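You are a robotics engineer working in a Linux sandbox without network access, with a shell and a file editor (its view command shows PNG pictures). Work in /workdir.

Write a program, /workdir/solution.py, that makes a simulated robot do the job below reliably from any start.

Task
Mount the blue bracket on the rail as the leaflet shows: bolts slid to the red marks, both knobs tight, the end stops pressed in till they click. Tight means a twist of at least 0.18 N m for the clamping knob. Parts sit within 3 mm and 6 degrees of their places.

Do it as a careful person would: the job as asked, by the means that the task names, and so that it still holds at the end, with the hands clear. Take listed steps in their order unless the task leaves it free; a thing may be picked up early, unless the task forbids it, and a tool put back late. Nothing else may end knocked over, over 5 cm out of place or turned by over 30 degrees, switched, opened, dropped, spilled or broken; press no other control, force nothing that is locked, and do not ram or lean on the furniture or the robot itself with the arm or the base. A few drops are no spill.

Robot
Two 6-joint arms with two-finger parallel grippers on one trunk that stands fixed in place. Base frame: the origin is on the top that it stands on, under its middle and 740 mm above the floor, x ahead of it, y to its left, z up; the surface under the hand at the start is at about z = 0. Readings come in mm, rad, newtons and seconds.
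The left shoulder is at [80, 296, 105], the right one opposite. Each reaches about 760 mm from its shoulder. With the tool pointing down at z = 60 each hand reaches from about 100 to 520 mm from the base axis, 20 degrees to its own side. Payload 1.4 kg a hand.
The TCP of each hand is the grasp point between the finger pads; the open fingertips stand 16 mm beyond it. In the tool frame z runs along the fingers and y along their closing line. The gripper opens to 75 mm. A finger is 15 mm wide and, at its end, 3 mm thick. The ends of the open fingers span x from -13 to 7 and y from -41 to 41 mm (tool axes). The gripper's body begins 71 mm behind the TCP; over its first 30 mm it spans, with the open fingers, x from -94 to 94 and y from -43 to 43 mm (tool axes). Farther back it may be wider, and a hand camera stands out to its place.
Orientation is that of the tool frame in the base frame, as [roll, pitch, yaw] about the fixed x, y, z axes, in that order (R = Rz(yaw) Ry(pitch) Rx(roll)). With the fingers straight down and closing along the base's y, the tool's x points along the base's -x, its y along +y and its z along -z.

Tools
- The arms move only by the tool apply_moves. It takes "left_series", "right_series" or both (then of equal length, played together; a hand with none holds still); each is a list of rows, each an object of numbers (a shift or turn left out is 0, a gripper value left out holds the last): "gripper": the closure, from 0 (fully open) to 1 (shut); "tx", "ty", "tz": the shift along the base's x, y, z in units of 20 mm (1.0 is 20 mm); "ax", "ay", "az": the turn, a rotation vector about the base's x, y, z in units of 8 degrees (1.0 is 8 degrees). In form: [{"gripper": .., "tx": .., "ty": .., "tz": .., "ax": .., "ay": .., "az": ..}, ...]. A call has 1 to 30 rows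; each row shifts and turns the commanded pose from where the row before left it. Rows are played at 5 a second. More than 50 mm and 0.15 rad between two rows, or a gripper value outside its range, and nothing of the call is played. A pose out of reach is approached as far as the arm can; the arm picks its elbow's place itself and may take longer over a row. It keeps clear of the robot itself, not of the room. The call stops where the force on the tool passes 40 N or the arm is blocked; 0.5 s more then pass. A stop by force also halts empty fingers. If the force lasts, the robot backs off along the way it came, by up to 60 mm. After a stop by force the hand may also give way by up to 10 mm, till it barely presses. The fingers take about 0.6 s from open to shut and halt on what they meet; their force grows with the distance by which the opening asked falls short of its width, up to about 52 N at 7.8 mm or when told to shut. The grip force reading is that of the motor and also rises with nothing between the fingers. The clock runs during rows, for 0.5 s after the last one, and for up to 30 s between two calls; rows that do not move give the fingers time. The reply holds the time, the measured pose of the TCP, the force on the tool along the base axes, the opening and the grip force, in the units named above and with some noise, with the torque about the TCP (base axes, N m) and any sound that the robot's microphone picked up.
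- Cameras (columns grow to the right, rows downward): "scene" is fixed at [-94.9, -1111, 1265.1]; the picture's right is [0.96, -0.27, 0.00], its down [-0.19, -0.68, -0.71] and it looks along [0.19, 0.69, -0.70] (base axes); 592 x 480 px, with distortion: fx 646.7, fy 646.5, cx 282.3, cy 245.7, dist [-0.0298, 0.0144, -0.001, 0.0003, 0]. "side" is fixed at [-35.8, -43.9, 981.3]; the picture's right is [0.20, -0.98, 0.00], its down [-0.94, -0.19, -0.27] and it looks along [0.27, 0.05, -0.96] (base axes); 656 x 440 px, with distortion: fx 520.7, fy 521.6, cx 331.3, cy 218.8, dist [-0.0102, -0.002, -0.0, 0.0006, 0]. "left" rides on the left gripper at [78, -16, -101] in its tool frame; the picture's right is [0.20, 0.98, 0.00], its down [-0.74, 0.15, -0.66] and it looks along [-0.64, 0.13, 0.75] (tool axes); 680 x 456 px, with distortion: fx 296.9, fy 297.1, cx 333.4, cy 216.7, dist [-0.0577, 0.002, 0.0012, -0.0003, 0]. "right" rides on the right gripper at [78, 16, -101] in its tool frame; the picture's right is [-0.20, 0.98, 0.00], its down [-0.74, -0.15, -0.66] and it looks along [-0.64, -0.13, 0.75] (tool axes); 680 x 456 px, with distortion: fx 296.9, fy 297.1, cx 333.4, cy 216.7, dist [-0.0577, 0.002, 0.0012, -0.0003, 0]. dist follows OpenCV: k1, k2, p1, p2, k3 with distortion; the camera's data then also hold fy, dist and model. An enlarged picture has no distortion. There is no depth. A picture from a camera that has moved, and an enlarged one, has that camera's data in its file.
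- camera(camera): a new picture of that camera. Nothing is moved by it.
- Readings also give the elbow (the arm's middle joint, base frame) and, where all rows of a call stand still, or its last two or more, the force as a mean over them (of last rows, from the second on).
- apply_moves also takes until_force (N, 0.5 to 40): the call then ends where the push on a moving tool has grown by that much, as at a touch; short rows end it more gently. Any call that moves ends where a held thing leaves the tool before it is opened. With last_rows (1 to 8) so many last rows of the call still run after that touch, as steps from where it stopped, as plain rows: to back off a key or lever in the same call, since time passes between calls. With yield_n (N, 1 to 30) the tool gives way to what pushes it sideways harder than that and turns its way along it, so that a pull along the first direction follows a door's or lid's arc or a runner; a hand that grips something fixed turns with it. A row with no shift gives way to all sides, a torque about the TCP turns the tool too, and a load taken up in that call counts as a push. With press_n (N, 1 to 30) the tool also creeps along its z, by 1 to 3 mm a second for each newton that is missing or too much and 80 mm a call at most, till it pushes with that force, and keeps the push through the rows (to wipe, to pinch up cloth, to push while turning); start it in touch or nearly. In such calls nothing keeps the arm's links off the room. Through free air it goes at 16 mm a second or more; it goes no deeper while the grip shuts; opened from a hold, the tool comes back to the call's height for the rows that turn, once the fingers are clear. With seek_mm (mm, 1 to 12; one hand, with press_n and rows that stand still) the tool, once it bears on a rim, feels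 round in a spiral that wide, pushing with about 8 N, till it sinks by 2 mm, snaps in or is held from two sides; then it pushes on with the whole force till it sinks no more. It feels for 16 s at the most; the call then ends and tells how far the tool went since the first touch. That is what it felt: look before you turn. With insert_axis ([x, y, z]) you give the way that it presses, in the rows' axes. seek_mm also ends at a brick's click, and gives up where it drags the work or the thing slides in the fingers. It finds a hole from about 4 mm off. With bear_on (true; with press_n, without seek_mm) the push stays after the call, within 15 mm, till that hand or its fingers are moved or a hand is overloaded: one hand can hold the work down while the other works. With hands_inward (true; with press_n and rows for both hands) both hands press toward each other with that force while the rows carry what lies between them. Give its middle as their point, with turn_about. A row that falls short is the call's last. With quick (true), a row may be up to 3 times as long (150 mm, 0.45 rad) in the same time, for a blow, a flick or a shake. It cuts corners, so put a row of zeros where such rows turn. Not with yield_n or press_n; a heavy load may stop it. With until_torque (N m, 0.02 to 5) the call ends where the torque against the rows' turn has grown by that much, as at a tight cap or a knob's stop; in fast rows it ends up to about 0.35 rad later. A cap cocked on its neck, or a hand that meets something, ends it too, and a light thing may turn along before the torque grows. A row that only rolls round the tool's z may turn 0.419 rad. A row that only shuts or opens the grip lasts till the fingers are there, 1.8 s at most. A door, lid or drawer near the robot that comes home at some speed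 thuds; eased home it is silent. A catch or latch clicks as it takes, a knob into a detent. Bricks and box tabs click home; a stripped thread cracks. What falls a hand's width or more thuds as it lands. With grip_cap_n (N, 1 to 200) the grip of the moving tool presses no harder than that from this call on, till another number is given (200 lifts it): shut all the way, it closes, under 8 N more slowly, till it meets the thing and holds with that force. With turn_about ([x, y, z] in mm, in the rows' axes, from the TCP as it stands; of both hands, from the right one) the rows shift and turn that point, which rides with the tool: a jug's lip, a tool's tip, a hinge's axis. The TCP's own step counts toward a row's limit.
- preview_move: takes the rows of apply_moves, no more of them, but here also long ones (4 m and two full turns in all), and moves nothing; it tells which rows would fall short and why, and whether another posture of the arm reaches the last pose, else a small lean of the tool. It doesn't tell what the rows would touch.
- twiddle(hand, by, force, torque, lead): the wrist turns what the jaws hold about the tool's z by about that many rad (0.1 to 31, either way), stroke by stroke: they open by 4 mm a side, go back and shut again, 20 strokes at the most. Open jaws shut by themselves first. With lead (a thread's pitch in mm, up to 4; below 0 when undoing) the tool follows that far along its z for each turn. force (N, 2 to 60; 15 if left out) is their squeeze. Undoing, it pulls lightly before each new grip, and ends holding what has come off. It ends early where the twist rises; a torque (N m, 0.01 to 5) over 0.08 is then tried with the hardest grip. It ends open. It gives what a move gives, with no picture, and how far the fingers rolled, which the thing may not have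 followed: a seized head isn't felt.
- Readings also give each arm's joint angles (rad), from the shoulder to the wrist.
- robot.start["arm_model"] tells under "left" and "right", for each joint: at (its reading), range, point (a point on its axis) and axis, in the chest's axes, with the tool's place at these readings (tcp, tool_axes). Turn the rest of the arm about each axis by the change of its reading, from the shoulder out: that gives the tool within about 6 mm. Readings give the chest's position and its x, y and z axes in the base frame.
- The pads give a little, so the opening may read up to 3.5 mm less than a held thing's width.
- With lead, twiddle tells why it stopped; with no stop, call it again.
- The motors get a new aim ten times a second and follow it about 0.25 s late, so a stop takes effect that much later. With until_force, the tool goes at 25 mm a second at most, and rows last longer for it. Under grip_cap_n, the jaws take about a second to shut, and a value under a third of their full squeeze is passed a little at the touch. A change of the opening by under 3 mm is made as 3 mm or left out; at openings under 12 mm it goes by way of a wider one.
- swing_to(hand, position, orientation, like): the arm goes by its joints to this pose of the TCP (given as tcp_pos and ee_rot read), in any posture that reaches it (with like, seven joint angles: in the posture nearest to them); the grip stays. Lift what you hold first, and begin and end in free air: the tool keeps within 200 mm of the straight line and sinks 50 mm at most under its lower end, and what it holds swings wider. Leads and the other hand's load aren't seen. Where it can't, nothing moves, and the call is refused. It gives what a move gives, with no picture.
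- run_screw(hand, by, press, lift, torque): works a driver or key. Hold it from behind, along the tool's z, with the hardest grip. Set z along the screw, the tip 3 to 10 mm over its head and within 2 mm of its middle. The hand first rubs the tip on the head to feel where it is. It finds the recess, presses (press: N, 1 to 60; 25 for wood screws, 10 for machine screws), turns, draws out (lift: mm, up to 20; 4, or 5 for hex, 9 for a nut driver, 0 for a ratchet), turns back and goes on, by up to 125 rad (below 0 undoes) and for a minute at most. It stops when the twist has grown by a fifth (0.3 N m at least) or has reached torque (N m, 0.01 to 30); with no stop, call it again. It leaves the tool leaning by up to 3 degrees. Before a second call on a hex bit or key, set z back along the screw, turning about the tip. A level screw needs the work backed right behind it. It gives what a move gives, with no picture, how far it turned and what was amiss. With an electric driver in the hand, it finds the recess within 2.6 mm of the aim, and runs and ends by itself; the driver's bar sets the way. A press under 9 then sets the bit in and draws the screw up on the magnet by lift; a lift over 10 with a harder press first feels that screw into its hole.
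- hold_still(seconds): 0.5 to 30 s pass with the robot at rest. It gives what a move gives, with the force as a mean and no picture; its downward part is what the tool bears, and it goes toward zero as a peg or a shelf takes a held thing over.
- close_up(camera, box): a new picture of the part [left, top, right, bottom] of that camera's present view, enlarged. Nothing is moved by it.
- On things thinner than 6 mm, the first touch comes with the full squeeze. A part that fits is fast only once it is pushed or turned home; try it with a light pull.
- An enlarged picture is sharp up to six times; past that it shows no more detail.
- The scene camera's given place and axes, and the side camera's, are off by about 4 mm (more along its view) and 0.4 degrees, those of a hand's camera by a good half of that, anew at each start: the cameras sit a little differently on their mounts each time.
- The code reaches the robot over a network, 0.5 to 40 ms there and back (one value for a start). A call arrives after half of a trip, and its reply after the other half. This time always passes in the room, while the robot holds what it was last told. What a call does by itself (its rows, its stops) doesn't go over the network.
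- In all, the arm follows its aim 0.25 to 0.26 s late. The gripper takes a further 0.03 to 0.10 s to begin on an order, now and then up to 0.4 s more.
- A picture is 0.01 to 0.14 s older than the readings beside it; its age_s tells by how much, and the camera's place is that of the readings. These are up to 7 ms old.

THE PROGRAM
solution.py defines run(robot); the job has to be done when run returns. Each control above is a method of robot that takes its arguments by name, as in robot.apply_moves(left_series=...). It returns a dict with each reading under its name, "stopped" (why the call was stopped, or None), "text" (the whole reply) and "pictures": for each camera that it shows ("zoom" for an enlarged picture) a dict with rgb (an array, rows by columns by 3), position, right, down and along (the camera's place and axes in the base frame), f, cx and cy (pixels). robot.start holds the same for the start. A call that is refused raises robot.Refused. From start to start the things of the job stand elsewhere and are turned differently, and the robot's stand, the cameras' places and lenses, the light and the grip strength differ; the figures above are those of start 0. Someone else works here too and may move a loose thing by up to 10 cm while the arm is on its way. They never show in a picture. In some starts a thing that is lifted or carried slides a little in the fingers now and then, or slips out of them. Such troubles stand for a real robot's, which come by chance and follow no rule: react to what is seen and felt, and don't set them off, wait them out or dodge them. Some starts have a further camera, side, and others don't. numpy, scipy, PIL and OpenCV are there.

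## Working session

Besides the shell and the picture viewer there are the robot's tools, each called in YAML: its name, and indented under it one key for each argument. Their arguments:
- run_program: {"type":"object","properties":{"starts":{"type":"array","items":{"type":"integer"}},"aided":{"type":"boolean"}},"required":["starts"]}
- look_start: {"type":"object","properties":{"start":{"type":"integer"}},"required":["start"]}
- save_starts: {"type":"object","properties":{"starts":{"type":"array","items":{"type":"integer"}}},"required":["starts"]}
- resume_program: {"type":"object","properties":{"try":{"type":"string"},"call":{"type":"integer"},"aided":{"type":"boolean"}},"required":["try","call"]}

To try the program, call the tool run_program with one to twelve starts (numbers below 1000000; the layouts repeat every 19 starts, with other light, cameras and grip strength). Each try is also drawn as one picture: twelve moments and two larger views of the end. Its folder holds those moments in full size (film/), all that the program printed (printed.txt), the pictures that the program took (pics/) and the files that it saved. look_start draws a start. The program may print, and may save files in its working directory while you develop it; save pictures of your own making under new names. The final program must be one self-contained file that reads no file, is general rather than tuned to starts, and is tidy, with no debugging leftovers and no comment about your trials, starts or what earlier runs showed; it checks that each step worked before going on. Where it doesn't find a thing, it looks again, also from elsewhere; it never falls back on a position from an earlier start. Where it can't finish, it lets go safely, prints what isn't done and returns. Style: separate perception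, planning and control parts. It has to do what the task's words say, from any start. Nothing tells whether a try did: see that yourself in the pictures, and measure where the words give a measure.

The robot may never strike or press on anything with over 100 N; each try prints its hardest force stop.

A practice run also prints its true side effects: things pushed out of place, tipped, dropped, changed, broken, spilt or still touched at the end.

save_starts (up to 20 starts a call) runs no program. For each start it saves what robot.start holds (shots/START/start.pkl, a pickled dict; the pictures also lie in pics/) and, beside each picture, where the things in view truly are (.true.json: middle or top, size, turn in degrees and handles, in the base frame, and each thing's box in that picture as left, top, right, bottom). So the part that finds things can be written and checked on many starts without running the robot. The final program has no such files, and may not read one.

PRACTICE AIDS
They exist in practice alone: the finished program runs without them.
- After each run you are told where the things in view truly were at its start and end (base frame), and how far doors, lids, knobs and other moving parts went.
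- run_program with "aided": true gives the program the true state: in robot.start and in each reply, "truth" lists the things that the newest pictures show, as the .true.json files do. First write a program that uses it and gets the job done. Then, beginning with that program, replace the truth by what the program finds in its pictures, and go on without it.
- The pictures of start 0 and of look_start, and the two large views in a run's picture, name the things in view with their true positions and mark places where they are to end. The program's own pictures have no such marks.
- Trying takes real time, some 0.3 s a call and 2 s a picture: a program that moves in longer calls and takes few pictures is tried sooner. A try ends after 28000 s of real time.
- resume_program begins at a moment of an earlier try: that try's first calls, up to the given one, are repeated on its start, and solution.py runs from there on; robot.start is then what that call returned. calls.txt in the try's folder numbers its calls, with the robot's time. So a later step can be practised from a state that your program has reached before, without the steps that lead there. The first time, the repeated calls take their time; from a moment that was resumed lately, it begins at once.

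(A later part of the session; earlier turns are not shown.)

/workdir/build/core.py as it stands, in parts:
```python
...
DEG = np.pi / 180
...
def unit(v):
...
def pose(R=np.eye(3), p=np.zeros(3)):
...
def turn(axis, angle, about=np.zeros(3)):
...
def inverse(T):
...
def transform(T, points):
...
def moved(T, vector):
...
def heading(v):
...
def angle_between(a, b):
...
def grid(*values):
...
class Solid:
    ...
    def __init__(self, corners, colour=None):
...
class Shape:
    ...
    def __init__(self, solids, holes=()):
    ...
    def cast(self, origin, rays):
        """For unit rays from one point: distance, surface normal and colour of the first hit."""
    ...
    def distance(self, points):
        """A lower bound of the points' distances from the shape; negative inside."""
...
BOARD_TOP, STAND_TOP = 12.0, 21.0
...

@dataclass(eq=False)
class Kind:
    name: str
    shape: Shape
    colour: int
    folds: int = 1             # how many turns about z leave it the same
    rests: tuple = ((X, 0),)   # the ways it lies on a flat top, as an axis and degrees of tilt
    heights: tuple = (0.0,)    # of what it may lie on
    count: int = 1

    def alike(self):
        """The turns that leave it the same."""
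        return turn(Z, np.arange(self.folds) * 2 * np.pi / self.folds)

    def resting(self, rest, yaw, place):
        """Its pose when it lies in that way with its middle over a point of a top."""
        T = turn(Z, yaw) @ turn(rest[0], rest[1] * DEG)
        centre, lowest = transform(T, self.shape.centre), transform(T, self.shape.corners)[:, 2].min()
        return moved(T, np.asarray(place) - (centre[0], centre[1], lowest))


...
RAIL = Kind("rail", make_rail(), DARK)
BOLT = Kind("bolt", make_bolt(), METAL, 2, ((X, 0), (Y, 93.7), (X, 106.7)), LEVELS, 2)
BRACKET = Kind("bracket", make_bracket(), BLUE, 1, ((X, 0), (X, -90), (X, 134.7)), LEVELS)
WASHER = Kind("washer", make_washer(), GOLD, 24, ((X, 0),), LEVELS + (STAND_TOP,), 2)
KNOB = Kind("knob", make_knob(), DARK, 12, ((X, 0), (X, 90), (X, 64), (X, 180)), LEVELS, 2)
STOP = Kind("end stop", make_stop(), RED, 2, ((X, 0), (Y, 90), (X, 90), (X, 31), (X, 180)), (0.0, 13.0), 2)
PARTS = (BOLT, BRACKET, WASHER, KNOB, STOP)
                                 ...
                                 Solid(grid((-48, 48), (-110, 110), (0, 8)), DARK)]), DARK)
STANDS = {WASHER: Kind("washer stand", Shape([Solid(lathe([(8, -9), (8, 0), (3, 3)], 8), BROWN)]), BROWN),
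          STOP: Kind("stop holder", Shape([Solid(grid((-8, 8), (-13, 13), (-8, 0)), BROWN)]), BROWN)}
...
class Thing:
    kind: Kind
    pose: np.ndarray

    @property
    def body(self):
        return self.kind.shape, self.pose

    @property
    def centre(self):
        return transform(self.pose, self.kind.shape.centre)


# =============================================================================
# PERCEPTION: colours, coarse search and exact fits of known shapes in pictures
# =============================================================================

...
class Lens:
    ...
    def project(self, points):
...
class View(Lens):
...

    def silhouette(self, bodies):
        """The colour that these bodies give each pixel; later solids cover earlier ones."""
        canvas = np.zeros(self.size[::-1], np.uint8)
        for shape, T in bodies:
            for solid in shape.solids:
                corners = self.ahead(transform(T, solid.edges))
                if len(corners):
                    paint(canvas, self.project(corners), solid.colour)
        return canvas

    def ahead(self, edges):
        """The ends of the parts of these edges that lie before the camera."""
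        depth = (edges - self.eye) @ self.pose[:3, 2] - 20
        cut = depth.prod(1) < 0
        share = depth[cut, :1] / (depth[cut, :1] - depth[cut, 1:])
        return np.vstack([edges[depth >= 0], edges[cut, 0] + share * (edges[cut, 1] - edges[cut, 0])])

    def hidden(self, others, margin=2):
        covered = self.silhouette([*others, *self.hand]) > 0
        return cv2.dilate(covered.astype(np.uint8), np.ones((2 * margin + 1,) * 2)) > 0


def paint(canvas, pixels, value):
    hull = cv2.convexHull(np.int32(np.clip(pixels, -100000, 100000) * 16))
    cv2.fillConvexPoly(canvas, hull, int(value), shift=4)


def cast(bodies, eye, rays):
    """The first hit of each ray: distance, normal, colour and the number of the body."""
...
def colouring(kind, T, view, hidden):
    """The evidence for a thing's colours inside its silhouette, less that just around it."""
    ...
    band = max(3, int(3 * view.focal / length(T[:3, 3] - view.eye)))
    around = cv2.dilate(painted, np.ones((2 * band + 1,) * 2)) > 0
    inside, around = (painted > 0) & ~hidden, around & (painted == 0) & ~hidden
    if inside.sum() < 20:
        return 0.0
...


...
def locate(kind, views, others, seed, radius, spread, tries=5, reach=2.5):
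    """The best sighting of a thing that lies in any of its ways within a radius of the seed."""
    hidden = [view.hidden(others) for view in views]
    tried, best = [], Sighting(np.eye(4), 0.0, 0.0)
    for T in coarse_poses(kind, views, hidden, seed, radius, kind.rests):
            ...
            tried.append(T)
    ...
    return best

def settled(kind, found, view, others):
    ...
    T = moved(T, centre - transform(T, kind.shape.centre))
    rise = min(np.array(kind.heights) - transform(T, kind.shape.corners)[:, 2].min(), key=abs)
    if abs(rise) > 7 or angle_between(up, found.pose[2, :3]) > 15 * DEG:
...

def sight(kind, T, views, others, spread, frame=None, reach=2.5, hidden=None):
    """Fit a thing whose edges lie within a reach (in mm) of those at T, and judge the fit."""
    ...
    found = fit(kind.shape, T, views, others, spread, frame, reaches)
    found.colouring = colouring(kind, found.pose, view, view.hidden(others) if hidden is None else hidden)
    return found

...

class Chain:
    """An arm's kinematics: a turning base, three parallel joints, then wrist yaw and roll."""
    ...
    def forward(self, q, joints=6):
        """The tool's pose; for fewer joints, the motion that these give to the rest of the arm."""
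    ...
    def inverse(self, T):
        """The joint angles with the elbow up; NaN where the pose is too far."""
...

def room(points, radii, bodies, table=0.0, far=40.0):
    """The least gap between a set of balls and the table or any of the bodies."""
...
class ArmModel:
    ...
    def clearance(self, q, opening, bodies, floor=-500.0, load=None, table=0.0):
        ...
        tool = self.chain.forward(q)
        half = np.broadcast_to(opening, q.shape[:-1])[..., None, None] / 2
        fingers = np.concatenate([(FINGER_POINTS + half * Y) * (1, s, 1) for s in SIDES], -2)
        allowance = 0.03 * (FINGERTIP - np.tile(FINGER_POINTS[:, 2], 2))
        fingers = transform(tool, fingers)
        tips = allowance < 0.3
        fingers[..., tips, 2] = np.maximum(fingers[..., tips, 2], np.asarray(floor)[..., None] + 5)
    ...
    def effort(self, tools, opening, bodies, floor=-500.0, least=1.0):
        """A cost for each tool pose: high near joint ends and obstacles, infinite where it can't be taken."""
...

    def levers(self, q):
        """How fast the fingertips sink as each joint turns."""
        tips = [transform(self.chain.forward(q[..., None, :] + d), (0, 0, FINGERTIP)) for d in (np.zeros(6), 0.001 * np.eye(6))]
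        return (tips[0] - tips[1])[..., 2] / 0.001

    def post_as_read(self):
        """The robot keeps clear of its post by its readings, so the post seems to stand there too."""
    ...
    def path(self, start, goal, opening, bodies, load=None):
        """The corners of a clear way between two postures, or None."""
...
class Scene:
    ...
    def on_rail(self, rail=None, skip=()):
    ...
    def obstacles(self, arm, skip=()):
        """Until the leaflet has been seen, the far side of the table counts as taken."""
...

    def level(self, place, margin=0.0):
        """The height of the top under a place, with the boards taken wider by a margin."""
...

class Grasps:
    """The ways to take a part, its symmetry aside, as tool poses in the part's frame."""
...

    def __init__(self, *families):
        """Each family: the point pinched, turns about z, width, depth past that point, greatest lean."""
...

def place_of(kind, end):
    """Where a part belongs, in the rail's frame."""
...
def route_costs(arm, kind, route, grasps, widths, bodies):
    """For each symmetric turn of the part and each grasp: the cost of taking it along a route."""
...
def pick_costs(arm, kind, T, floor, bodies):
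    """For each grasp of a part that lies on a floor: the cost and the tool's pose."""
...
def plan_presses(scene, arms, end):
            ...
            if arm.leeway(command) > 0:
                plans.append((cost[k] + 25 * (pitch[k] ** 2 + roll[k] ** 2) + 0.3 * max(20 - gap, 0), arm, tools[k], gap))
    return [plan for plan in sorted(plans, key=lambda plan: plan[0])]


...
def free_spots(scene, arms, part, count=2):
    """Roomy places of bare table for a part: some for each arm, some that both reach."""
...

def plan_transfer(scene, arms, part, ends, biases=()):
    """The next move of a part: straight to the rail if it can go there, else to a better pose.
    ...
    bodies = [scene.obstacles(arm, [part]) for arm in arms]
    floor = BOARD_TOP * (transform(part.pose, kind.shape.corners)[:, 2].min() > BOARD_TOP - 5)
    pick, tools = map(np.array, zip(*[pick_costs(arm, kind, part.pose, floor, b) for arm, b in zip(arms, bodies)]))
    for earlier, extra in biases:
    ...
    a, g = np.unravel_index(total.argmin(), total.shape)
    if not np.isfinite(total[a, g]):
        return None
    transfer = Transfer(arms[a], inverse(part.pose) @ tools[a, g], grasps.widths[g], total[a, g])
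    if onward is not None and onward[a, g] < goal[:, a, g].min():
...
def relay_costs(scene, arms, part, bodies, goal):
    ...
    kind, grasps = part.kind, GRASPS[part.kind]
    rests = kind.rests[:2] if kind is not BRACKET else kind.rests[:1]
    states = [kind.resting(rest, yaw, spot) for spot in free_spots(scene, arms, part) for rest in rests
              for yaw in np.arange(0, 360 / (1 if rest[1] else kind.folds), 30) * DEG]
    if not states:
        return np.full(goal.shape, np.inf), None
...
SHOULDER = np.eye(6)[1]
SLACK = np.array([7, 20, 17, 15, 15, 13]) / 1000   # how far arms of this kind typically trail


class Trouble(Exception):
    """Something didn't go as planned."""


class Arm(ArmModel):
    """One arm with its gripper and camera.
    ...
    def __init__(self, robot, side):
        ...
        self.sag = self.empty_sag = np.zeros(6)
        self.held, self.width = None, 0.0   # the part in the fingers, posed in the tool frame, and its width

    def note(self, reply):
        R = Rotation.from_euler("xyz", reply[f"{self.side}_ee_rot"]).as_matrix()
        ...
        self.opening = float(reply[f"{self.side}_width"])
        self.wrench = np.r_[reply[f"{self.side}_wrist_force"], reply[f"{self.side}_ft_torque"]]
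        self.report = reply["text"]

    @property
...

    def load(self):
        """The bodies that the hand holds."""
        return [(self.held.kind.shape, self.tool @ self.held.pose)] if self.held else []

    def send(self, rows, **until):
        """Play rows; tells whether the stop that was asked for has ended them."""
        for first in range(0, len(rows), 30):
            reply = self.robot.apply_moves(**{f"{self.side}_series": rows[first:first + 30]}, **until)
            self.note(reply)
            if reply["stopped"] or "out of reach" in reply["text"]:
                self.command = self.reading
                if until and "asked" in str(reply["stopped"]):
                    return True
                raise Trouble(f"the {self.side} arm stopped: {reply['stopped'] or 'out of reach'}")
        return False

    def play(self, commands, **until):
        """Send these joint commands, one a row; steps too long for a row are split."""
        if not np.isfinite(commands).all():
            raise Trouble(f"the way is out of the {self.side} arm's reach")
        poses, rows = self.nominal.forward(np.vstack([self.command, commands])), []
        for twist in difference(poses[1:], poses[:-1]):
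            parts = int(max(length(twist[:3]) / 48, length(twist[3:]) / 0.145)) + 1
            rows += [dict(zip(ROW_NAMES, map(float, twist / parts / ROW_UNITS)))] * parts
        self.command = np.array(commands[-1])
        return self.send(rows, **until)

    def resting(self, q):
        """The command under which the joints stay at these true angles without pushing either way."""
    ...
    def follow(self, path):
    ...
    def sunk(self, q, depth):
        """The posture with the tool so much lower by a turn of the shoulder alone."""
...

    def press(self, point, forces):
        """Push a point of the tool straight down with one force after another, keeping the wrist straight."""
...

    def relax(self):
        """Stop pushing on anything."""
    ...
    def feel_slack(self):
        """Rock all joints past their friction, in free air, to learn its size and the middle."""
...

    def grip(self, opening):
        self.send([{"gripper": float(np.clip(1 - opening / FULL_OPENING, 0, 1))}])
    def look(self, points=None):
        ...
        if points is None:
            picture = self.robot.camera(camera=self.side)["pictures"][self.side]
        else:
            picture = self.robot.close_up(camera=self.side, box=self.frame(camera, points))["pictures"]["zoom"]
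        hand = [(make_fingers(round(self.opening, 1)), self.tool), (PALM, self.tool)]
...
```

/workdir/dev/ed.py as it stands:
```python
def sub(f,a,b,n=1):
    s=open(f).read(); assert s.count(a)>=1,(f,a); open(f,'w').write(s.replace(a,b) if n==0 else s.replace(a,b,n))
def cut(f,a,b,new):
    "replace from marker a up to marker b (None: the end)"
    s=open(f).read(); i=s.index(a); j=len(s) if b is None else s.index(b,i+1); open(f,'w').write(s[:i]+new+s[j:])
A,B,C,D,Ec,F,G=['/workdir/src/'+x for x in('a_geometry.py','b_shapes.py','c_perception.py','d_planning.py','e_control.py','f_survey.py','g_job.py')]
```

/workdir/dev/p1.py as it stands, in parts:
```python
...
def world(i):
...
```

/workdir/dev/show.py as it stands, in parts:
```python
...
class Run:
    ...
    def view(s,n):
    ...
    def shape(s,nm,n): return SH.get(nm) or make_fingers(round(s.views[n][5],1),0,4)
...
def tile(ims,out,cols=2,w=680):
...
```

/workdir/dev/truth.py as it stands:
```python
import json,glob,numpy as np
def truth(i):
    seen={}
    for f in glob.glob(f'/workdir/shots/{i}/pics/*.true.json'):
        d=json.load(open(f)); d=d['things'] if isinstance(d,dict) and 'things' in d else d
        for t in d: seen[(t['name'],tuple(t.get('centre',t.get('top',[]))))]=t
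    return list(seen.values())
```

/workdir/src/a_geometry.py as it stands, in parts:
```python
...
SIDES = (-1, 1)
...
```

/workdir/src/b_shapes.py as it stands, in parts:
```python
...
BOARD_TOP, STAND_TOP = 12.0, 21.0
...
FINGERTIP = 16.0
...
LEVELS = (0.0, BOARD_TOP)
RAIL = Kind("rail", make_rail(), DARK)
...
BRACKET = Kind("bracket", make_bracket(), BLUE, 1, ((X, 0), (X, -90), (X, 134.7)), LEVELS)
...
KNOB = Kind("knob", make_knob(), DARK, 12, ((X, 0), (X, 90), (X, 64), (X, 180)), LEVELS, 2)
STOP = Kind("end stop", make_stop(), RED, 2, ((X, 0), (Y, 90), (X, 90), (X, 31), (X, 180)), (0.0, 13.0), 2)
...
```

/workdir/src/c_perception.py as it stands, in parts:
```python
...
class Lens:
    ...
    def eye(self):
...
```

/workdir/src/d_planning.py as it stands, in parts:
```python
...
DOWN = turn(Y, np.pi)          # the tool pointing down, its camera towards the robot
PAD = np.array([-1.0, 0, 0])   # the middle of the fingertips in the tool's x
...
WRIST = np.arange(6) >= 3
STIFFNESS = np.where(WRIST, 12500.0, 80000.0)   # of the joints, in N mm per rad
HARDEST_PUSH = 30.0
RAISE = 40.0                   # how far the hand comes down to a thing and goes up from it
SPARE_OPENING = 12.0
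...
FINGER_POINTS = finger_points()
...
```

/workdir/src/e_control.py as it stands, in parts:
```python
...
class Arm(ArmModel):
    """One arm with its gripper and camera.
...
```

```bash
cd /workdir && cat > tmp/t.py <<'E'
import sys; sys.path.insert(0,'/workdir/dev')
from p1 import *
ims=[]
for i in (6,7,15):
    sc,arms=world(i)
    print(i,'rail',sc.rail[:2,3],'leaflet',sc.leaflet.pose[:2,3],heading(sc.leaflet.pose[:3,0])/DEG,[(b.pose[:2,3],round(heading(b.pose[:3,0])/DEG)) for b in sc.boards])
    for p in sc.loose:
        if p.kind in (BOLT,WASHER): print('   ',p.kind.name,p.centre,p.tilt,p.pose[:3,2],transform(p.pose,p.kind.shape.corners)[:,2].min())
        if p.kind is BOLT and p.tilt:
            for a in arms:
                c,t=pick_costs(a,BOLT,p.pose,BOARD_TOP*(transform(p.pose,BOLT.shape.corners)[:,2].min()>7),sc.obstacles(a,[p]))
                print('      ',a.side,[(int(k//25*30),(k%25)*7.5-90,round(c[k],1)) for k in np.flatnonzero(np.isfinite(c))])
    print([t for t in truth(i) if 'bolt' in t['name'] and t.get('tilt')])
E
python tmp/t.py; ls shots/6/pics
```

```text
6 rail [268. -78.] leaflet [459.5 -97. ] -84.0 [(array([ 265., -340.]), -90), (array([268., 179.]), -74)]
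    bolt [247.  306.    5.9] 94 [ 0.7 -0.8 -0.1] 0.0
       left []
       right []
    washer [236. 180.  23.] 0 [0. 0. 1.] 21.0
    bolt [202. 232.  28.] 0 [0. 0. 1.] 12.0
    washer [255. 113.  23.] 0 [0. 0. 1.] 21.0
[{'name': 'short slot bolt', 'centre': [247.0, 306.0, 6.0], 'size': [13.0, 24.0, 32.0], 'yaw': -49.0, 'tilt': 94, 'foot_top_z': [-2.0, 13.0]}]
7 rail [192.  -2.] leaflet [448.5 131.6] -103.0 [(array([ 265., -240.]), -90), (array([241., 325.]), -67)]
    bolt [339.  339.    8.8] 107 [-0.9 -0.3 -0.3] 0.0
       left [(90, np.float64(67.5), np.float64(3.7)), (90, np.float64(75.0), np.float64(3.1)), (90, np.float64(82.5), np.float64(2.5)), (90, np.float64(90.0), np.float64(2.2))]
       right []
    washer [209. 323.  23.] 0 [0. 0. 1.] 21.0
    bolt [266. 323.  28.] 0 [0. 0. 1.] 12.0
    washer [236. 258.  23.] 0 [0. 0. 1.] 21.0
[{'name': 'short slot bolt', 'centre': [339.0, 339.0, 9.0], 'size': [13.0, 24.0, 32.0], 'yaw': -73.0, 'tilt': 107, 'foot_top_z': [-7.0, 25.0], 'box': [417, 21, 454, 81]}]
15 rail [196. 116.] leaflet [417.7 112.7] -97.0 [(array([210., 285.]), -90), (array([ 215., -240.]), -90)]
    bolt [263. 324.  28.] 0 [0. 0. 1.] 12.0
    washer [180. 295.  23.] 0 [0. 0. 1.] 21.0
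    bolt [171.  423.    8.8] 107 [ 0.2 -0.9 -0.3] 0.0
       left [(90, np.float64(-90.0), np.float64(2.7)), (90, np.float64(67.5), np.float64(3.7)), (90, np.float64(75.0), np.float64(3.1)), (90, np.float64(82.5), np.float64(2.6)), (90, np.float64(90.0), np.float64(2.3))]
       right []
    washer [180. 225.  23.] 0 [0. 0. 1.] 21.0
[{'name': 'short slot bolt', 'centre': [171.0, 423.0, 9.0], 'size': [13.0, 24.0, 32.0], 'yaw': 12.0, 'tilt': 107, 'foot_top_z': [-7.0, 25.0]}]
000_left.json
000_left.png
000_left.true.json
000_right.json
000_right.png
000_right.true.json
000_scene.json
000_scene.png
000_scene.true.json
000_side.json
000_side.png
000_side.true.json
```

```bash
cd /workdir && cat > tmp/t.py <<'E'
import sys; sys.path.insert(0,'/workdir/dev')
from show import *
r=Run('025_start0')
for n,name,k,rep in r.calls:
    if n in (362,366,367,370): print(n,name,{a:b for a,b in rep.items() if not a.startswith(('left','right','text','chest'))}, list(rep)[-8:])
E
python tmp/t.py; grep -h "mounted\|sight \(WASHER\|BRACKET\|BOLT\)" runs/021_start0/dev.log runs/018_start0/dev.log | cut -c1-130 | tail -62
```

```text
362 camera {'stopped': None, 'taken': ''} ['stopped', 'text', 'taken']
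366 apply_moves {'stopped': None, 'clock': 657.9} ['right_ft_torque', 'right_width', 'right_grip_force', 'right_joint angles', 'right_elbow', "right joints allow a turn about the tool's z of", 'chest position', 'chest axes']
367 apply_moves {'stopped': None, 'clock': 658.9, 'heard': 'snap'} ['right_width', 'right_grip_force', 'right_joint angles', 'right_elbow', "right joints allow a turn about the tool's z of", 'chest position', 'chest axes', 'heard']
370 apply_moves {'stopped': None, 'clock': 661.5} ['right_width', 'right_grip_force', 'right_joint angles', 'right_elbow', 'right hand out of reach, approached as far as the arm can', "right joints allow a turn about the tool's z of", 'chest position', 'chest axes']
[214 380s/31]     sight BRACKET pic 214 sup 0.56 col 0.92 strain 0.2 score 0.93 [ 298.4 -208.    37.9] tilt 0.9 0.0s
[223 399s/55]     sight BRACKET pic 223 sup 0.59 col 0.91 strain 3.6 score 0.93 [ 296.4 -208.5   75.8] tilt 0.6 0.0s
[228 414s/76]     sight BRACKET pic 228 sup 0.54 col 0.84 strain 0.7 score 0.87 [197.9  38.9 115.4] tilt 0.8 0.0s
[233 422s/88]     sight BRACKET pic 233 sup 0.53 col 0.85 strain 0.2 score 0.87 [198.8  40.4 102.7] tilt 0.8 0.0s
[237 427s/96]     sight BRACKET pic 237 sup 0.47 col 0.86 strain 0.3 score 0.82 [198.   42.   79.7] tilt 0.3 0.0s
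[241 432s/106]     sight BRACKET pic 241 sup 0.47 col 0.85 strain 0.1 score 0.81 [197.9  41.   81.8] tilt 0.9 0.0s
[244 435s/112]     sight BRACKET pic 244 sup 0.49 col 0.86 strain 0.2 score 0.83 [199.3  41.5  80.5] tilt 0.4 0.0s
[249 444s/126]     sight BRACKET pic 249 sup 0.48 col 0.86 strain 0.0 score 0.83 [198.1  41.4  80.3] tilt 0.5 0.0s
[256 451s/136]     sight BRACKET pic 256 sup 0.57 col 0.00 strain 0.7 score 0.56 [199.7  40.2  76.9] tilt 0.6 0.0s
[256 451s/136] mounted bracket 0 [-0.2 -0.5 -0.   7.7  2.  -0.7]
[261 466s/150]     sight WASHER pic 261 sup 0.56 col 0.81 strain 0.4 score 0.88 [201.  238.3  24.6] tilt 2.5 0.1s
[269 482s/171]     sight WASHER pic 269 sup 0.52 col 0.84 strain 1.5 score 0.85 [201.6 239.3  63.6] tilt 0.8 0.0s
[273 488s/185]     sight BOLT pic 273 sup 0.45 col 0.00 strain 8.0 score 0.41 [237.7  45.2  57.4] tilt 0.2 0.0s
[273 488s/185] mounted bolt -1 [ -1.1  -0.7   0.1   3.8   0.2 -20.2]
[274 488s/186]     sight WASHER pic 274 sup 0.50 col 0.75 strain 0.7 score 0.80 [238.8  45.  101.6] tilt 0.7 0.0s
[282 504s/217]     sight WASHER pic 282 sup 0.52 col 0.74 strain 0.4 score 0.81 [238.2  45.2  78.9] tilt 1.4 0.0s
[286 510s/230]     sight WASHER pic 286 sup 0.52 col 0.75 strain 0.2 score 0.82 [238.2  44.9  79. ] tilt 1.4 0.0s
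[293 517s/243]     sight WASHER pic 293 sup 0.50 col 0.00 strain 1.8 score 0.49 [238.6  46.3  61.2] tilt 0.7 0.0s
[293 517s/243] mounted washer -1 [-1.1 -0.5  0.8 -3.7 10.3 -0.2]
[296 525s/250]     sight WASHER pic 296 sup 0.61 col 0.82 strain 2.8 score 0.92 [226.7 305.8  25.5] tilt 2.5 0.0s
[299 533s/256]     sight WASHER pic 299 sup 0.56 col 0.82 strain 0.5 score 0.88 [225.9 304.5  24.9] tilt 2.5 0.0s
[306 546s/272]     sight WASHER pic 306 sup 0.52 col 0.84 strain 1.1 score 0.85 [225.9 304.5  64.2] tilt 1.4 0.0s
[310 553s/287]     sight BOLT pic 310 sup 0.54 col 0.00 strain 1.2 score 0.54 [160.6  46.7  57.7] tilt 0.1 0.0s
[310 553s/287] mounted bolt 1 [ 0.3 -0.6 -0.   2.1  1.6 13.4]
[311 553s/288]     sight WASHER pic 311 sup 0.52 col 0.73 strain 0.6 score 0.81 [163.7  47.6 100.9] tilt 0.8 0.0s
[320 572s/323]     sight WASHER pic 320 sup 0.51 col 0.74 strain 1.1 score 0.80 [161.5  46.3  79.2] tilt 2.2 0.0s
[328 588s/354]     sight WASHER pic 328 sup 0.51 col 0.75 strain 0.3 score 0.80 [160.5  45.7  80.3] tilt 1.6 0.0s
[335 596s/365]     sight WASHER pic 335 sup 0.56 col 0.00 strain 0.7 score 0.56 [161.5  48.2  61.3] tilt 0.3 0.0s
[335 596s/365] mounted washer 1 [ 0.  -1.4  0.5 -4.6  3.4  0.2]
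[110 204s/6]     sight BOLT pic 110 sup 0.45 col 0.83 strain 0.3 score 0.78 [327.7 322.9  25.6] tilt 0.7 0.0s
[117 221s/21]     sight BOLT pic 117 sup 0.46 col 0.74 strain 2.6 score 0.74 [328.1 322.7  67. ] tilt 0.1 0.0s
[119 226s/27]     sight BOLT pic 119 sup 0.40 col 0.34 strain 0.0 score 0.53 [94.8 47.1 91.2] tilt 0.7 0.0s
[123 232s/37]     sight BOLT pic 123 sup 0.49 col 0.48 strain 0.4 score 0.68 [94.4 48.9 63.6] tilt 1.3 0.0s
[126 237s/44]     sight BOLT pic 126 sup 0.54 col 0.49 strain 0.1 score 0.73 [93.9 46.4 61.7] tilt 1.5 0.0s
[129 241s/51]     sight BOLT pic 129 sup 0.54 col 0.48 strain 0.1 score 0.73 [95.8 46.3 62.5] tilt 1.8 0.0s
[132 246s/58]     sight BOLT pic 132 sup 0.53 col 0.49 strain 0.0 score 0.73 [94.3 46.6 61.9] tilt 1.5 0.0s
[139 260s/78]     sight BOLT pic 139 sup 0.55 col 0.00 strain 0.3 score 0.55 [159.6  46.4  57.2] tilt 0.9 0.0s
[142 262s/81]     sight BOLT pic 142 sup 0.55 col 0.00 strain 0.0 score 0.55 [160.9  46.4  57.3] tilt 0.5 0.0s
[145 263s/85]     sight BOLT pic 145 sup 0.55 col 0.00 strain 0.0 score 0.55 [160.9  46.3  57.5] tilt 0.5 0.0s
[151 270s/93]     sight BOLT pic 151 sup 0.38 col 0.00 strain 1.5 score 0.37 [159.1  47.1  57.7] tilt 0.3 0.0s
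[151 270s/93] mounted bolt 1 [ 1.8 -0.2 -0.   1.   2.2 14. ]
[154 275s/98]     sight BOLT pic 154 sup 0.42 col 0.77 strain 1.8 score 0.72 [288.1 301.8  24.1] tilt 4.4 0.0s
[161 292s/114]     sight BOLT pic 161 sup 0.37 col 0.62 strain 0.8 score 0.62 [288.5 303.   68.6] tilt 0.6 0.0s
[163 297s/120]     sight BOLT pic 163 sup 0.35 col 0.31 strain 0.4 score 0.47 [301.1  45.2  87.2] tilt 0.7 0.0s
[167 304s/129]     sight BOLT pic 167 sup 0.50 col 0.44 strain 0.0 score 0.67 [302.9  42.1  62.5] tilt 0.8 0.0s
[170 308s/137]     sight BOLT pic 170 sup 0.52 col 0.47 strain 0.0 score 0.70 [302.6  43.3  60.8] tilt 0.7 0.0s
[173 313s/145]     sight BOLT pic 173 sup 0.48 col 0.45 strain 0.0 score 0.66 [304.6  42.9  63.7] tilt 1.1 0.0s
[176 317s/151]     sight BOLT pic 176 sup 0.48 col 0.48 strain 0.0 score 0.68 [304.3  44.9  61.4] tilt 0.8 0.0s
[183 332s/173]     sight BOLT pic 183 sup 0.53 col 0.00 strain 0.2 score 0.53 [239.7  44.5  57.1] tilt 0.8 0.0s
[186 334s/177]     sight BOLT pic 186 sup 0.53 col 0.00 strain 0.1 score 0.53 [238.3  44.2  57.4] tilt 0.4 0.0s
[189 335s/181]     sight BOLT pic 189 sup 0.53 col 0.00 strain 0.0 score 0.53 [238.4  44.3  57.5] tilt 0.3 0.0s
[195 342s/190]     sight BOLT pic 195 sup 0.32 col 0.00 strain 1.0 score 0.32 [238.2  44.8  57.6] tilt 0.1 0.0s
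[195 342s/190] mounted bolt -1 [ -1.    0.3   0.   -0.9  -1.1 -17.3]
```

```bash
cd /workdir && cat > tmp/e.py <<'E'
import sys; sys.path.insert(0,'/workdir/dev')
from ed import *
# ---- shapes
cut(B,'STANDS = {','\n\n@dataclass(eq=False)\nclass Thing','')
sub(B,"    count: int = 1\n","    count: int = 1\n    firm: int = 1              # in how many of the first rests it may be set down\n")
sub(B,"(X, 106.7)), LEVELS, 2)","(X, 106.7)), LEVELS, 2, 3)")
sub(B,"(X, 64), (X, 180)), LEVELS, 2)","(X, 64), (X, 180)), LEVELS, 2, 2)")
sub(B,"(X, 180)), (0.0, 13.0), 2)","(X, 180)), (0.0, 13.0), 2, 2)")
sub(B,'''        return transform(self.pose, self.kind.shape.centre)
''','''        return transform(self.pose, self.kind.shape.centre)

    @property
    def bottom(self):
        return transform(self.pose, self.kind.shape.corners)[:, 2].min()
''')
# ---- perception
cut(C,'    def silhouette(self, bodies):','    def ahead(','''    def silhouette(self, bodies, height=-np.inf):
        """The colour that the solids which rise above a height give each pixel; later ones cover earlier ones."""
        canvas = np.zeros(self.size[::-1], np.uint8)
        for shape, T in bodies:
            for solid in shape.solids:
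                edges = transform(T, solid.edges)
                corners = self.ahead(edges)
                if len(corners) and edges[..., 2].max() > height:
                    paint(canvas, self.project(corners), solid.colour)
        return canvas

''')
cut(C,'    def hidden(self, others','def paint(','''    def hidden(self, others, colour=-1, height=-np.inf, margin=2):
        """Where a thing of this colour and at this height can't be told from the other bodies and the hand."""
        taller = (self.silhouette(others, height) > 0) | (self.silhouette(self.hand) > 0)
        return grown(taller | (self.silhouette(others) == colour), margin)


def grown(mask, margin):
    return cv2.dilate(mask.astype(np.uint8), np.ones((2 * margin + 1,) * 2)) > 0


''')
sub(C,'''    around = cv2.dilate(painted, np.ones((2 * band + 1,) * 2)) > 0
    inside, around = (painted > 0) & ~hidden, around & (painted == 0) & ~hidden
''','''    inside, around = (painted > 0) & ~hidden, grown(painted, band) & (painted == 0) & ~hidden
''')
sub(C,"    hidden = [view.hidden(others) for view in views]\n","    hidden = [view.hidden(others, kind.colour, seed[2] + 3) for view in views]\n")
sub(C,'''    found.colouring = colouring(kind, found.pose, view, view.hidden(others) if hidden is None else hidden)
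''','''    if hidden is None:
        hidden = view.hidden(others, kind.colour, transform(T, kind.shape.centre)[2])
    found.colouring = colouring(kind, found.pose, view, hidden)
''')
cut(C,"    rise = min(np.array(kind.heights) - transform(T","def sight(",'''    ray = (centre - view.eye) / (centre - view.eye)[2]
    top = min(kind.heights, key=lambda height: abs(height - Thing(kind, T).bottom))
    if abs(top - Thing(kind, T).bottom) > 7 or angle_between(up, found.pose[2, :3]) > 15 * DEG:
        return found
    T = moved(T, ray * (top - Thing(kind, T).bottom))
    square = sight(kind, T, [view], others, (3, 3, 1.2, 0.008, 0.008, 0.1), reach=1)
    square.pose = moved(square.pose, ray * (top - Thing(kind, square.pose).bottom) / 2)
    return square if square.support > found.support - 0.05 and square.strain < 25 else found


''')
# ---- planning
cut(D,"    def levers(self, q):","    def post_as_read",'''    def levers(self, q):
        """How fast the fingertips sink as each joint turns."""
        tips = transform(self.chain.forward(q + 0.001 * np.eye(7, 6)), FINGERTIP * Z)
        return (tips[6, 2] - tips[:6, 2]) / 0.001

''')
cut(D,"    def level(self, place","class Grasps",'''    def level(self, place):
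        """The height of the highest part of the rail, or of what is on it, close to a place."""
        rays = unit(np.c_[grid((-8, 0, 8), (-8, 0, 8)), np.full(9, -1000.0)])
        depth = cast([(RAIL.shape, self.rail)] + self.on_rail(), np.r_[place[:2], 1000.0], rays)[0]
        return max(1000 - np.median(depth), 0.0)


''')
cut(D,"    def __init__(self, *families):","def place_of",'''    def __init__(self, kind, *families):
        """Each family: the point pinched, turns about z, width, depth past that point, greatest lean."""
        rows = [(point, yaw, width, depth, lean) for point, yaws, width, depth, most in families
                for yaw in yaws for lean in np.arange(-most, most + 1, self.STEP)]
        points, yaws, widths, depths, leans = (np.array(column, float) for column in zip(*rows))
        pads = PAD + (FINGERTIP - depths)[:, None] * Z
        tools = pose(p=points) @ turn(Z, yaws * DEG) @ turn(Y, leans * DEG) @ DOWN @ pose(p=-pads)
        fits = np.array([kind.shape.distance(transform(tool, both_fingers(width + 2))).min() > 0
                         for tool, width in zip(tools, widths)])
        self.tools, self.widths, self.depths = tools[fits], widths[fits], depths[fits]
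        alike = (yaws[:, None] == yaws) & (widths[:, None] == widths)
        self.lean_gap = np.where(alike, abs(leans[:, None] - leans), np.inf)[fits][:, fits]


GRASPS = {
    BOLT: Grasps(BOLT, ((0, 0, 25.5), range(0, 180, 30), 10, 6, 120)),
    BRACKET: Grasps(BRACKET, ((0, 29, 32), (0, 180), 5, 9, 15)),
    WASHER: Grasps(WASHER, ((0, 0, 2), (0,), 24, 4, 0)),
    KNOB: Grasps(KNOB, ((0, 0, 18), (0,), 31, 5.5, 180)),
    STOP: Grasps(STOP, ((0, 0, 8), (0,), 32, 5, 180), ((0, 0, 8), (90,), 14, 5, 180))}
TURNING_GRASP = Grasps(KNOB, ((0, 0, 18), (0,), 31, 3, 0)).tools[0]


''')
sub(D,'''def room(points''','''def both_fingers(opening):
    half = np.asarray(opening)[..., None, None] / 2
    return np.concatenate([(FINGER_POINTS + half * Y) * (1, s, 1) for s in SIDES], -2)


def room(points''')
sub(D,'''        half = np.broadcast_to(opening, q.shape[:-1])[..., None, None] / 2
        fingers = np.concatenate([(FINGER_POINTS + half * Y) * (1, s, 1) for s in SIDES], -2)
        allowance = 0.03 * (FINGERTIP - np.tile(FINGER_POINTS[:, 2], 2))
        fingers = transform(tool, fingers)
''','''        fingers = transform(tool, both_fingers(np.broadcast_to(opening, q.shape[:-1])))
        allowance = 0.03 * (FINGERTIP - np.tile(FINGER_POINTS[:, 2], 2))
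''')
sub(D,'''                plans.append((cost[k] + 25 * (pitch[k] ** 2 + roll[k] ** 2) + 0.3 * max(20 - gap, 0), arm, tools[k], gap))
    return [plan for plan in sorted(plans, key=lambda plan: plan[0])]
''','''                plans.append((cost[k] + 25 * (pitch[k] ** 2 + roll[k] ** 2) + 0.3 * max(25 - gap, 0), arm, tools[k]))
    return [plan[1:] for plan in sorted(plans, key=lambda plan: plan[0])]


def plan_slide(scene, arms, kind, end):
    """An arm, a grasp and its width with which to slide a part on the rail to its place."""
    grasps, T = GRASPS[kind], scene.mounted[kind, end]
    route = scene.rail @ np.array([moved(T, RAISE * Z), T, place_of(kind, end)])
    costs = np.array([route_costs(arm, kind, route, grasps.tools, grasps.widths + 4, scene.obstacles(arm, [(kind, end)]))
                      for arm in arms])
    a, fold, g = np.unravel_index(costs.argmin(), costs.shape)
    if not np.isfinite(costs.min()):
        raise Trouble(f"no way to slide the {kind.name}")
    return arms[a], kind.alike()[fold] @ grasps.tools[g], grasps.widths[g]
''')
sub(D,'''    floor = BOARD_TOP * (transform(part.pose, kind.shape.corners)[:, 2].min() > BOARD_TOP - 5)
''','''    floor = part.bottom if part.bottom > STAND_TOP + 8 else BOARD_TOP * (part.bottom > BOARD_TOP - 5)
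''')
sub(D,'''    if not np.isfinite(total[a, g]):
        return None
''','''    if not np.isfinite(total[a, g]):
        raise Trouble(f"no way to take the {kind.name}")
''')
sub(D,'''    rests = kind.rests[:2] if kind is not BRACKET else kind.rests[:1]
    states = [kind.resting(rest, yaw, spot) for spot in free_spots(scene, arms, part) for rest in rests
              for yaw in np.arange(0, 360 / (1 if rest[1] else kind.folds), 30) * DEG]
''','''    states = resting_poses(scene, arms, part)
''')
sub(D,'''def plan_transfer(''','''def resting_poses(scene, arms, part):
    kind = part.kind
    return [kind.resting(rest, yaw, spot) for spot in free_spots(scene, arms, part) for rest in kind.rests[:kind.firm]
            for yaw in np.arange(0, 360 / (1 if rest[1] else kind.folds), 30) * DEG]


def plan_set_down(scene, arms, arm, held, opening):
    """The tool's pose in which an arm can leave the part that it holds on the bare table."""
    states = np.array(resting_poses(scene, arms, held)).reshape(-1, 1, 4, 4)
    tools = (states @ held.kind.alike() @ inverse(held.pose)).reshape(-1, 4, 4)
    cost = 8 * angle_between(tools[:, :3, 2], -Z) ** 2
    for lift in (3, RAISE):
        cost += arm.effort(moved(tools, lift * Z), opening + SPARE_OPENING, scene.obstacles(arm), 0.0)
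    if not np.isfinite(cost).any():
        raise Trouble(f"no place to set the {held.kind.name} down")
    return tools[cost.argmin()]


def plan_transfer(''')
sub(D,'''class Chain:''','''class Trouble(Exception):
    """Something can't be done, or didn't go as planned."""


class Chain:''')
# ---- control
cut(Ec,'class Trouble(','class Arm(','')
sub(Ec,'''        self.held, self.width = None, 0.0   # the part in the fingers, posed in the tool frame, and its width
''','''        self.held, self.width = None, 0.0   # the part in the fingers, posed in the tool frame, and its width
        self.clicks = 0
''')
cut(Ec,'        self.wrench = np.r_','    @property','''        self.wrench = np.r_[reply[f"{self.side}_wrist_force"], reply[f"{self.side}_ft_torque"]]

''')
cut(Ec,'    def load(self):','    def play(','''    def load(self):
        """The bodies that the hand holds."""
        return [(self.held.kind.shape, self.tool @ self.held.pose)] if self.held else []

    def grips(self, width):
        return max(width - 4.5, 1.0) < self.opening < width + 2.5

    def ask(self, control, **arguments):
        try:
            return getattr(self.robot, control)(**arguments)
        except self.robot.Refused as refusal:
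            self.command = self.reading
            raise Trouble(f"the robot refused {control}: {refusal}") from refusal

    def send(self, rows, **until):
        """Play rows; tells whether the stop that was asked for has ended them."""
        for first in range(0, len(rows), 30):
            reply = self.ask("apply_moves", **{f"{self.side}_series": rows[first:first + 30]}, **until)
            self.note(reply)
            self.clicks += any(sound in str(reply.get("heard")) for sound in ("snap", "click"))
            if reply["stopped"] or "out of reach" in reply["text"]:
                self.command, self.sag = self.reading, np.zeros(6)
                if until and "asked" in str(reply["stopped"]):
                    return True
                raise Trouble(f"the {self.side} arm stopped: {reply['stopped'] or 'out of reach'}")
        return False

''')
cut(Ec,'    def press(self, point','    def relax(','''    def press(self):
        """Push down with the fingertips, ever harder and with a straight wrist, until something clicks."""
        start, clicks, trim = self.joints, self.clicks, np.zeros(6)
        levers = self.levers(start)
        for force in np.linspace(6, HARDEST_PUSH, 9):
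            lead = force * levers / STIFFNESS + np.clip(levers / 30, -1, 1) * self.slack
            self.play(np.linspace(self.command, self.resting(start) + lead + trim, 3)[1:])
            trim -= 0.8 * WRIST * (self.joints - start)
            log("press", force, (self.joints - start) * 1000, trim * 1000, self.wrench[:3])
            if self.clicks > clicks:
                break
        self.play(np.linspace(self.command, self.resting(start), 6)[1:])

''')
sub(Ec,'''    def grip(self, opening):''','''    def regain(self):
        """After a mishap the command is in doubt: rise into free air and feel for it there."""
        for _ in range(6):
            if self.tool[2, 3] > SAFE_HEIGHT:
                break
            self.command = self.resting(self.joints)
            self.follow(self.sunk(self.joints, -np.linspace(5, 30, 6)))
        self.feel_slack()

    def grip(self, opening):''')
sub(Ec,'''picture = self.robot.camera(camera=self.side)''','''picture = self.ask("camera", camera=self.side)''')
sub(Ec,'''picture = self.robot.close_up(camera=self.side, box''','''picture = self.ask("close_up", camera=self.side, box''')
sub(Ec,'''SLACK = np.array''','''SAFE_HEIGHT = 150.0
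SLACK = np.array''')
E
python tmp/e.py && grep -n "hidden(" src/*.py | cut -c1-170
```

```text
src/c_perception.py:113:    def hidden(self, others, colour=-1, height=-np.inf, margin=2):
src/c_perception.py:301:    hidden = [view.hidden(others, kind.colour, seed[2] + 3) for view in views]
src/c_perception.py:338:        hidden = view.hidden(others, kind.colour, transform(T, kind.shape.centre)[2])
src/f_survey.py:112:            for T in coarse_poses(LEAFLET_FOOT, [view], [view.hidden(others)], np.array([450, y, 0.0]), 250,
src/f_survey.py:135:        hidden = view.hidden(scene.standing(scene.boards + scene.loose))
src/f_survey.py:145:        for place in patches(kind, view, view.hidden(scene.standing(scene.boards), 4), 20):
src/f_survey.py:172:                     for place in patches(BOARDS[0], view, view.hidden(others), BOARD_TOP, 0.3)[:1]]
```

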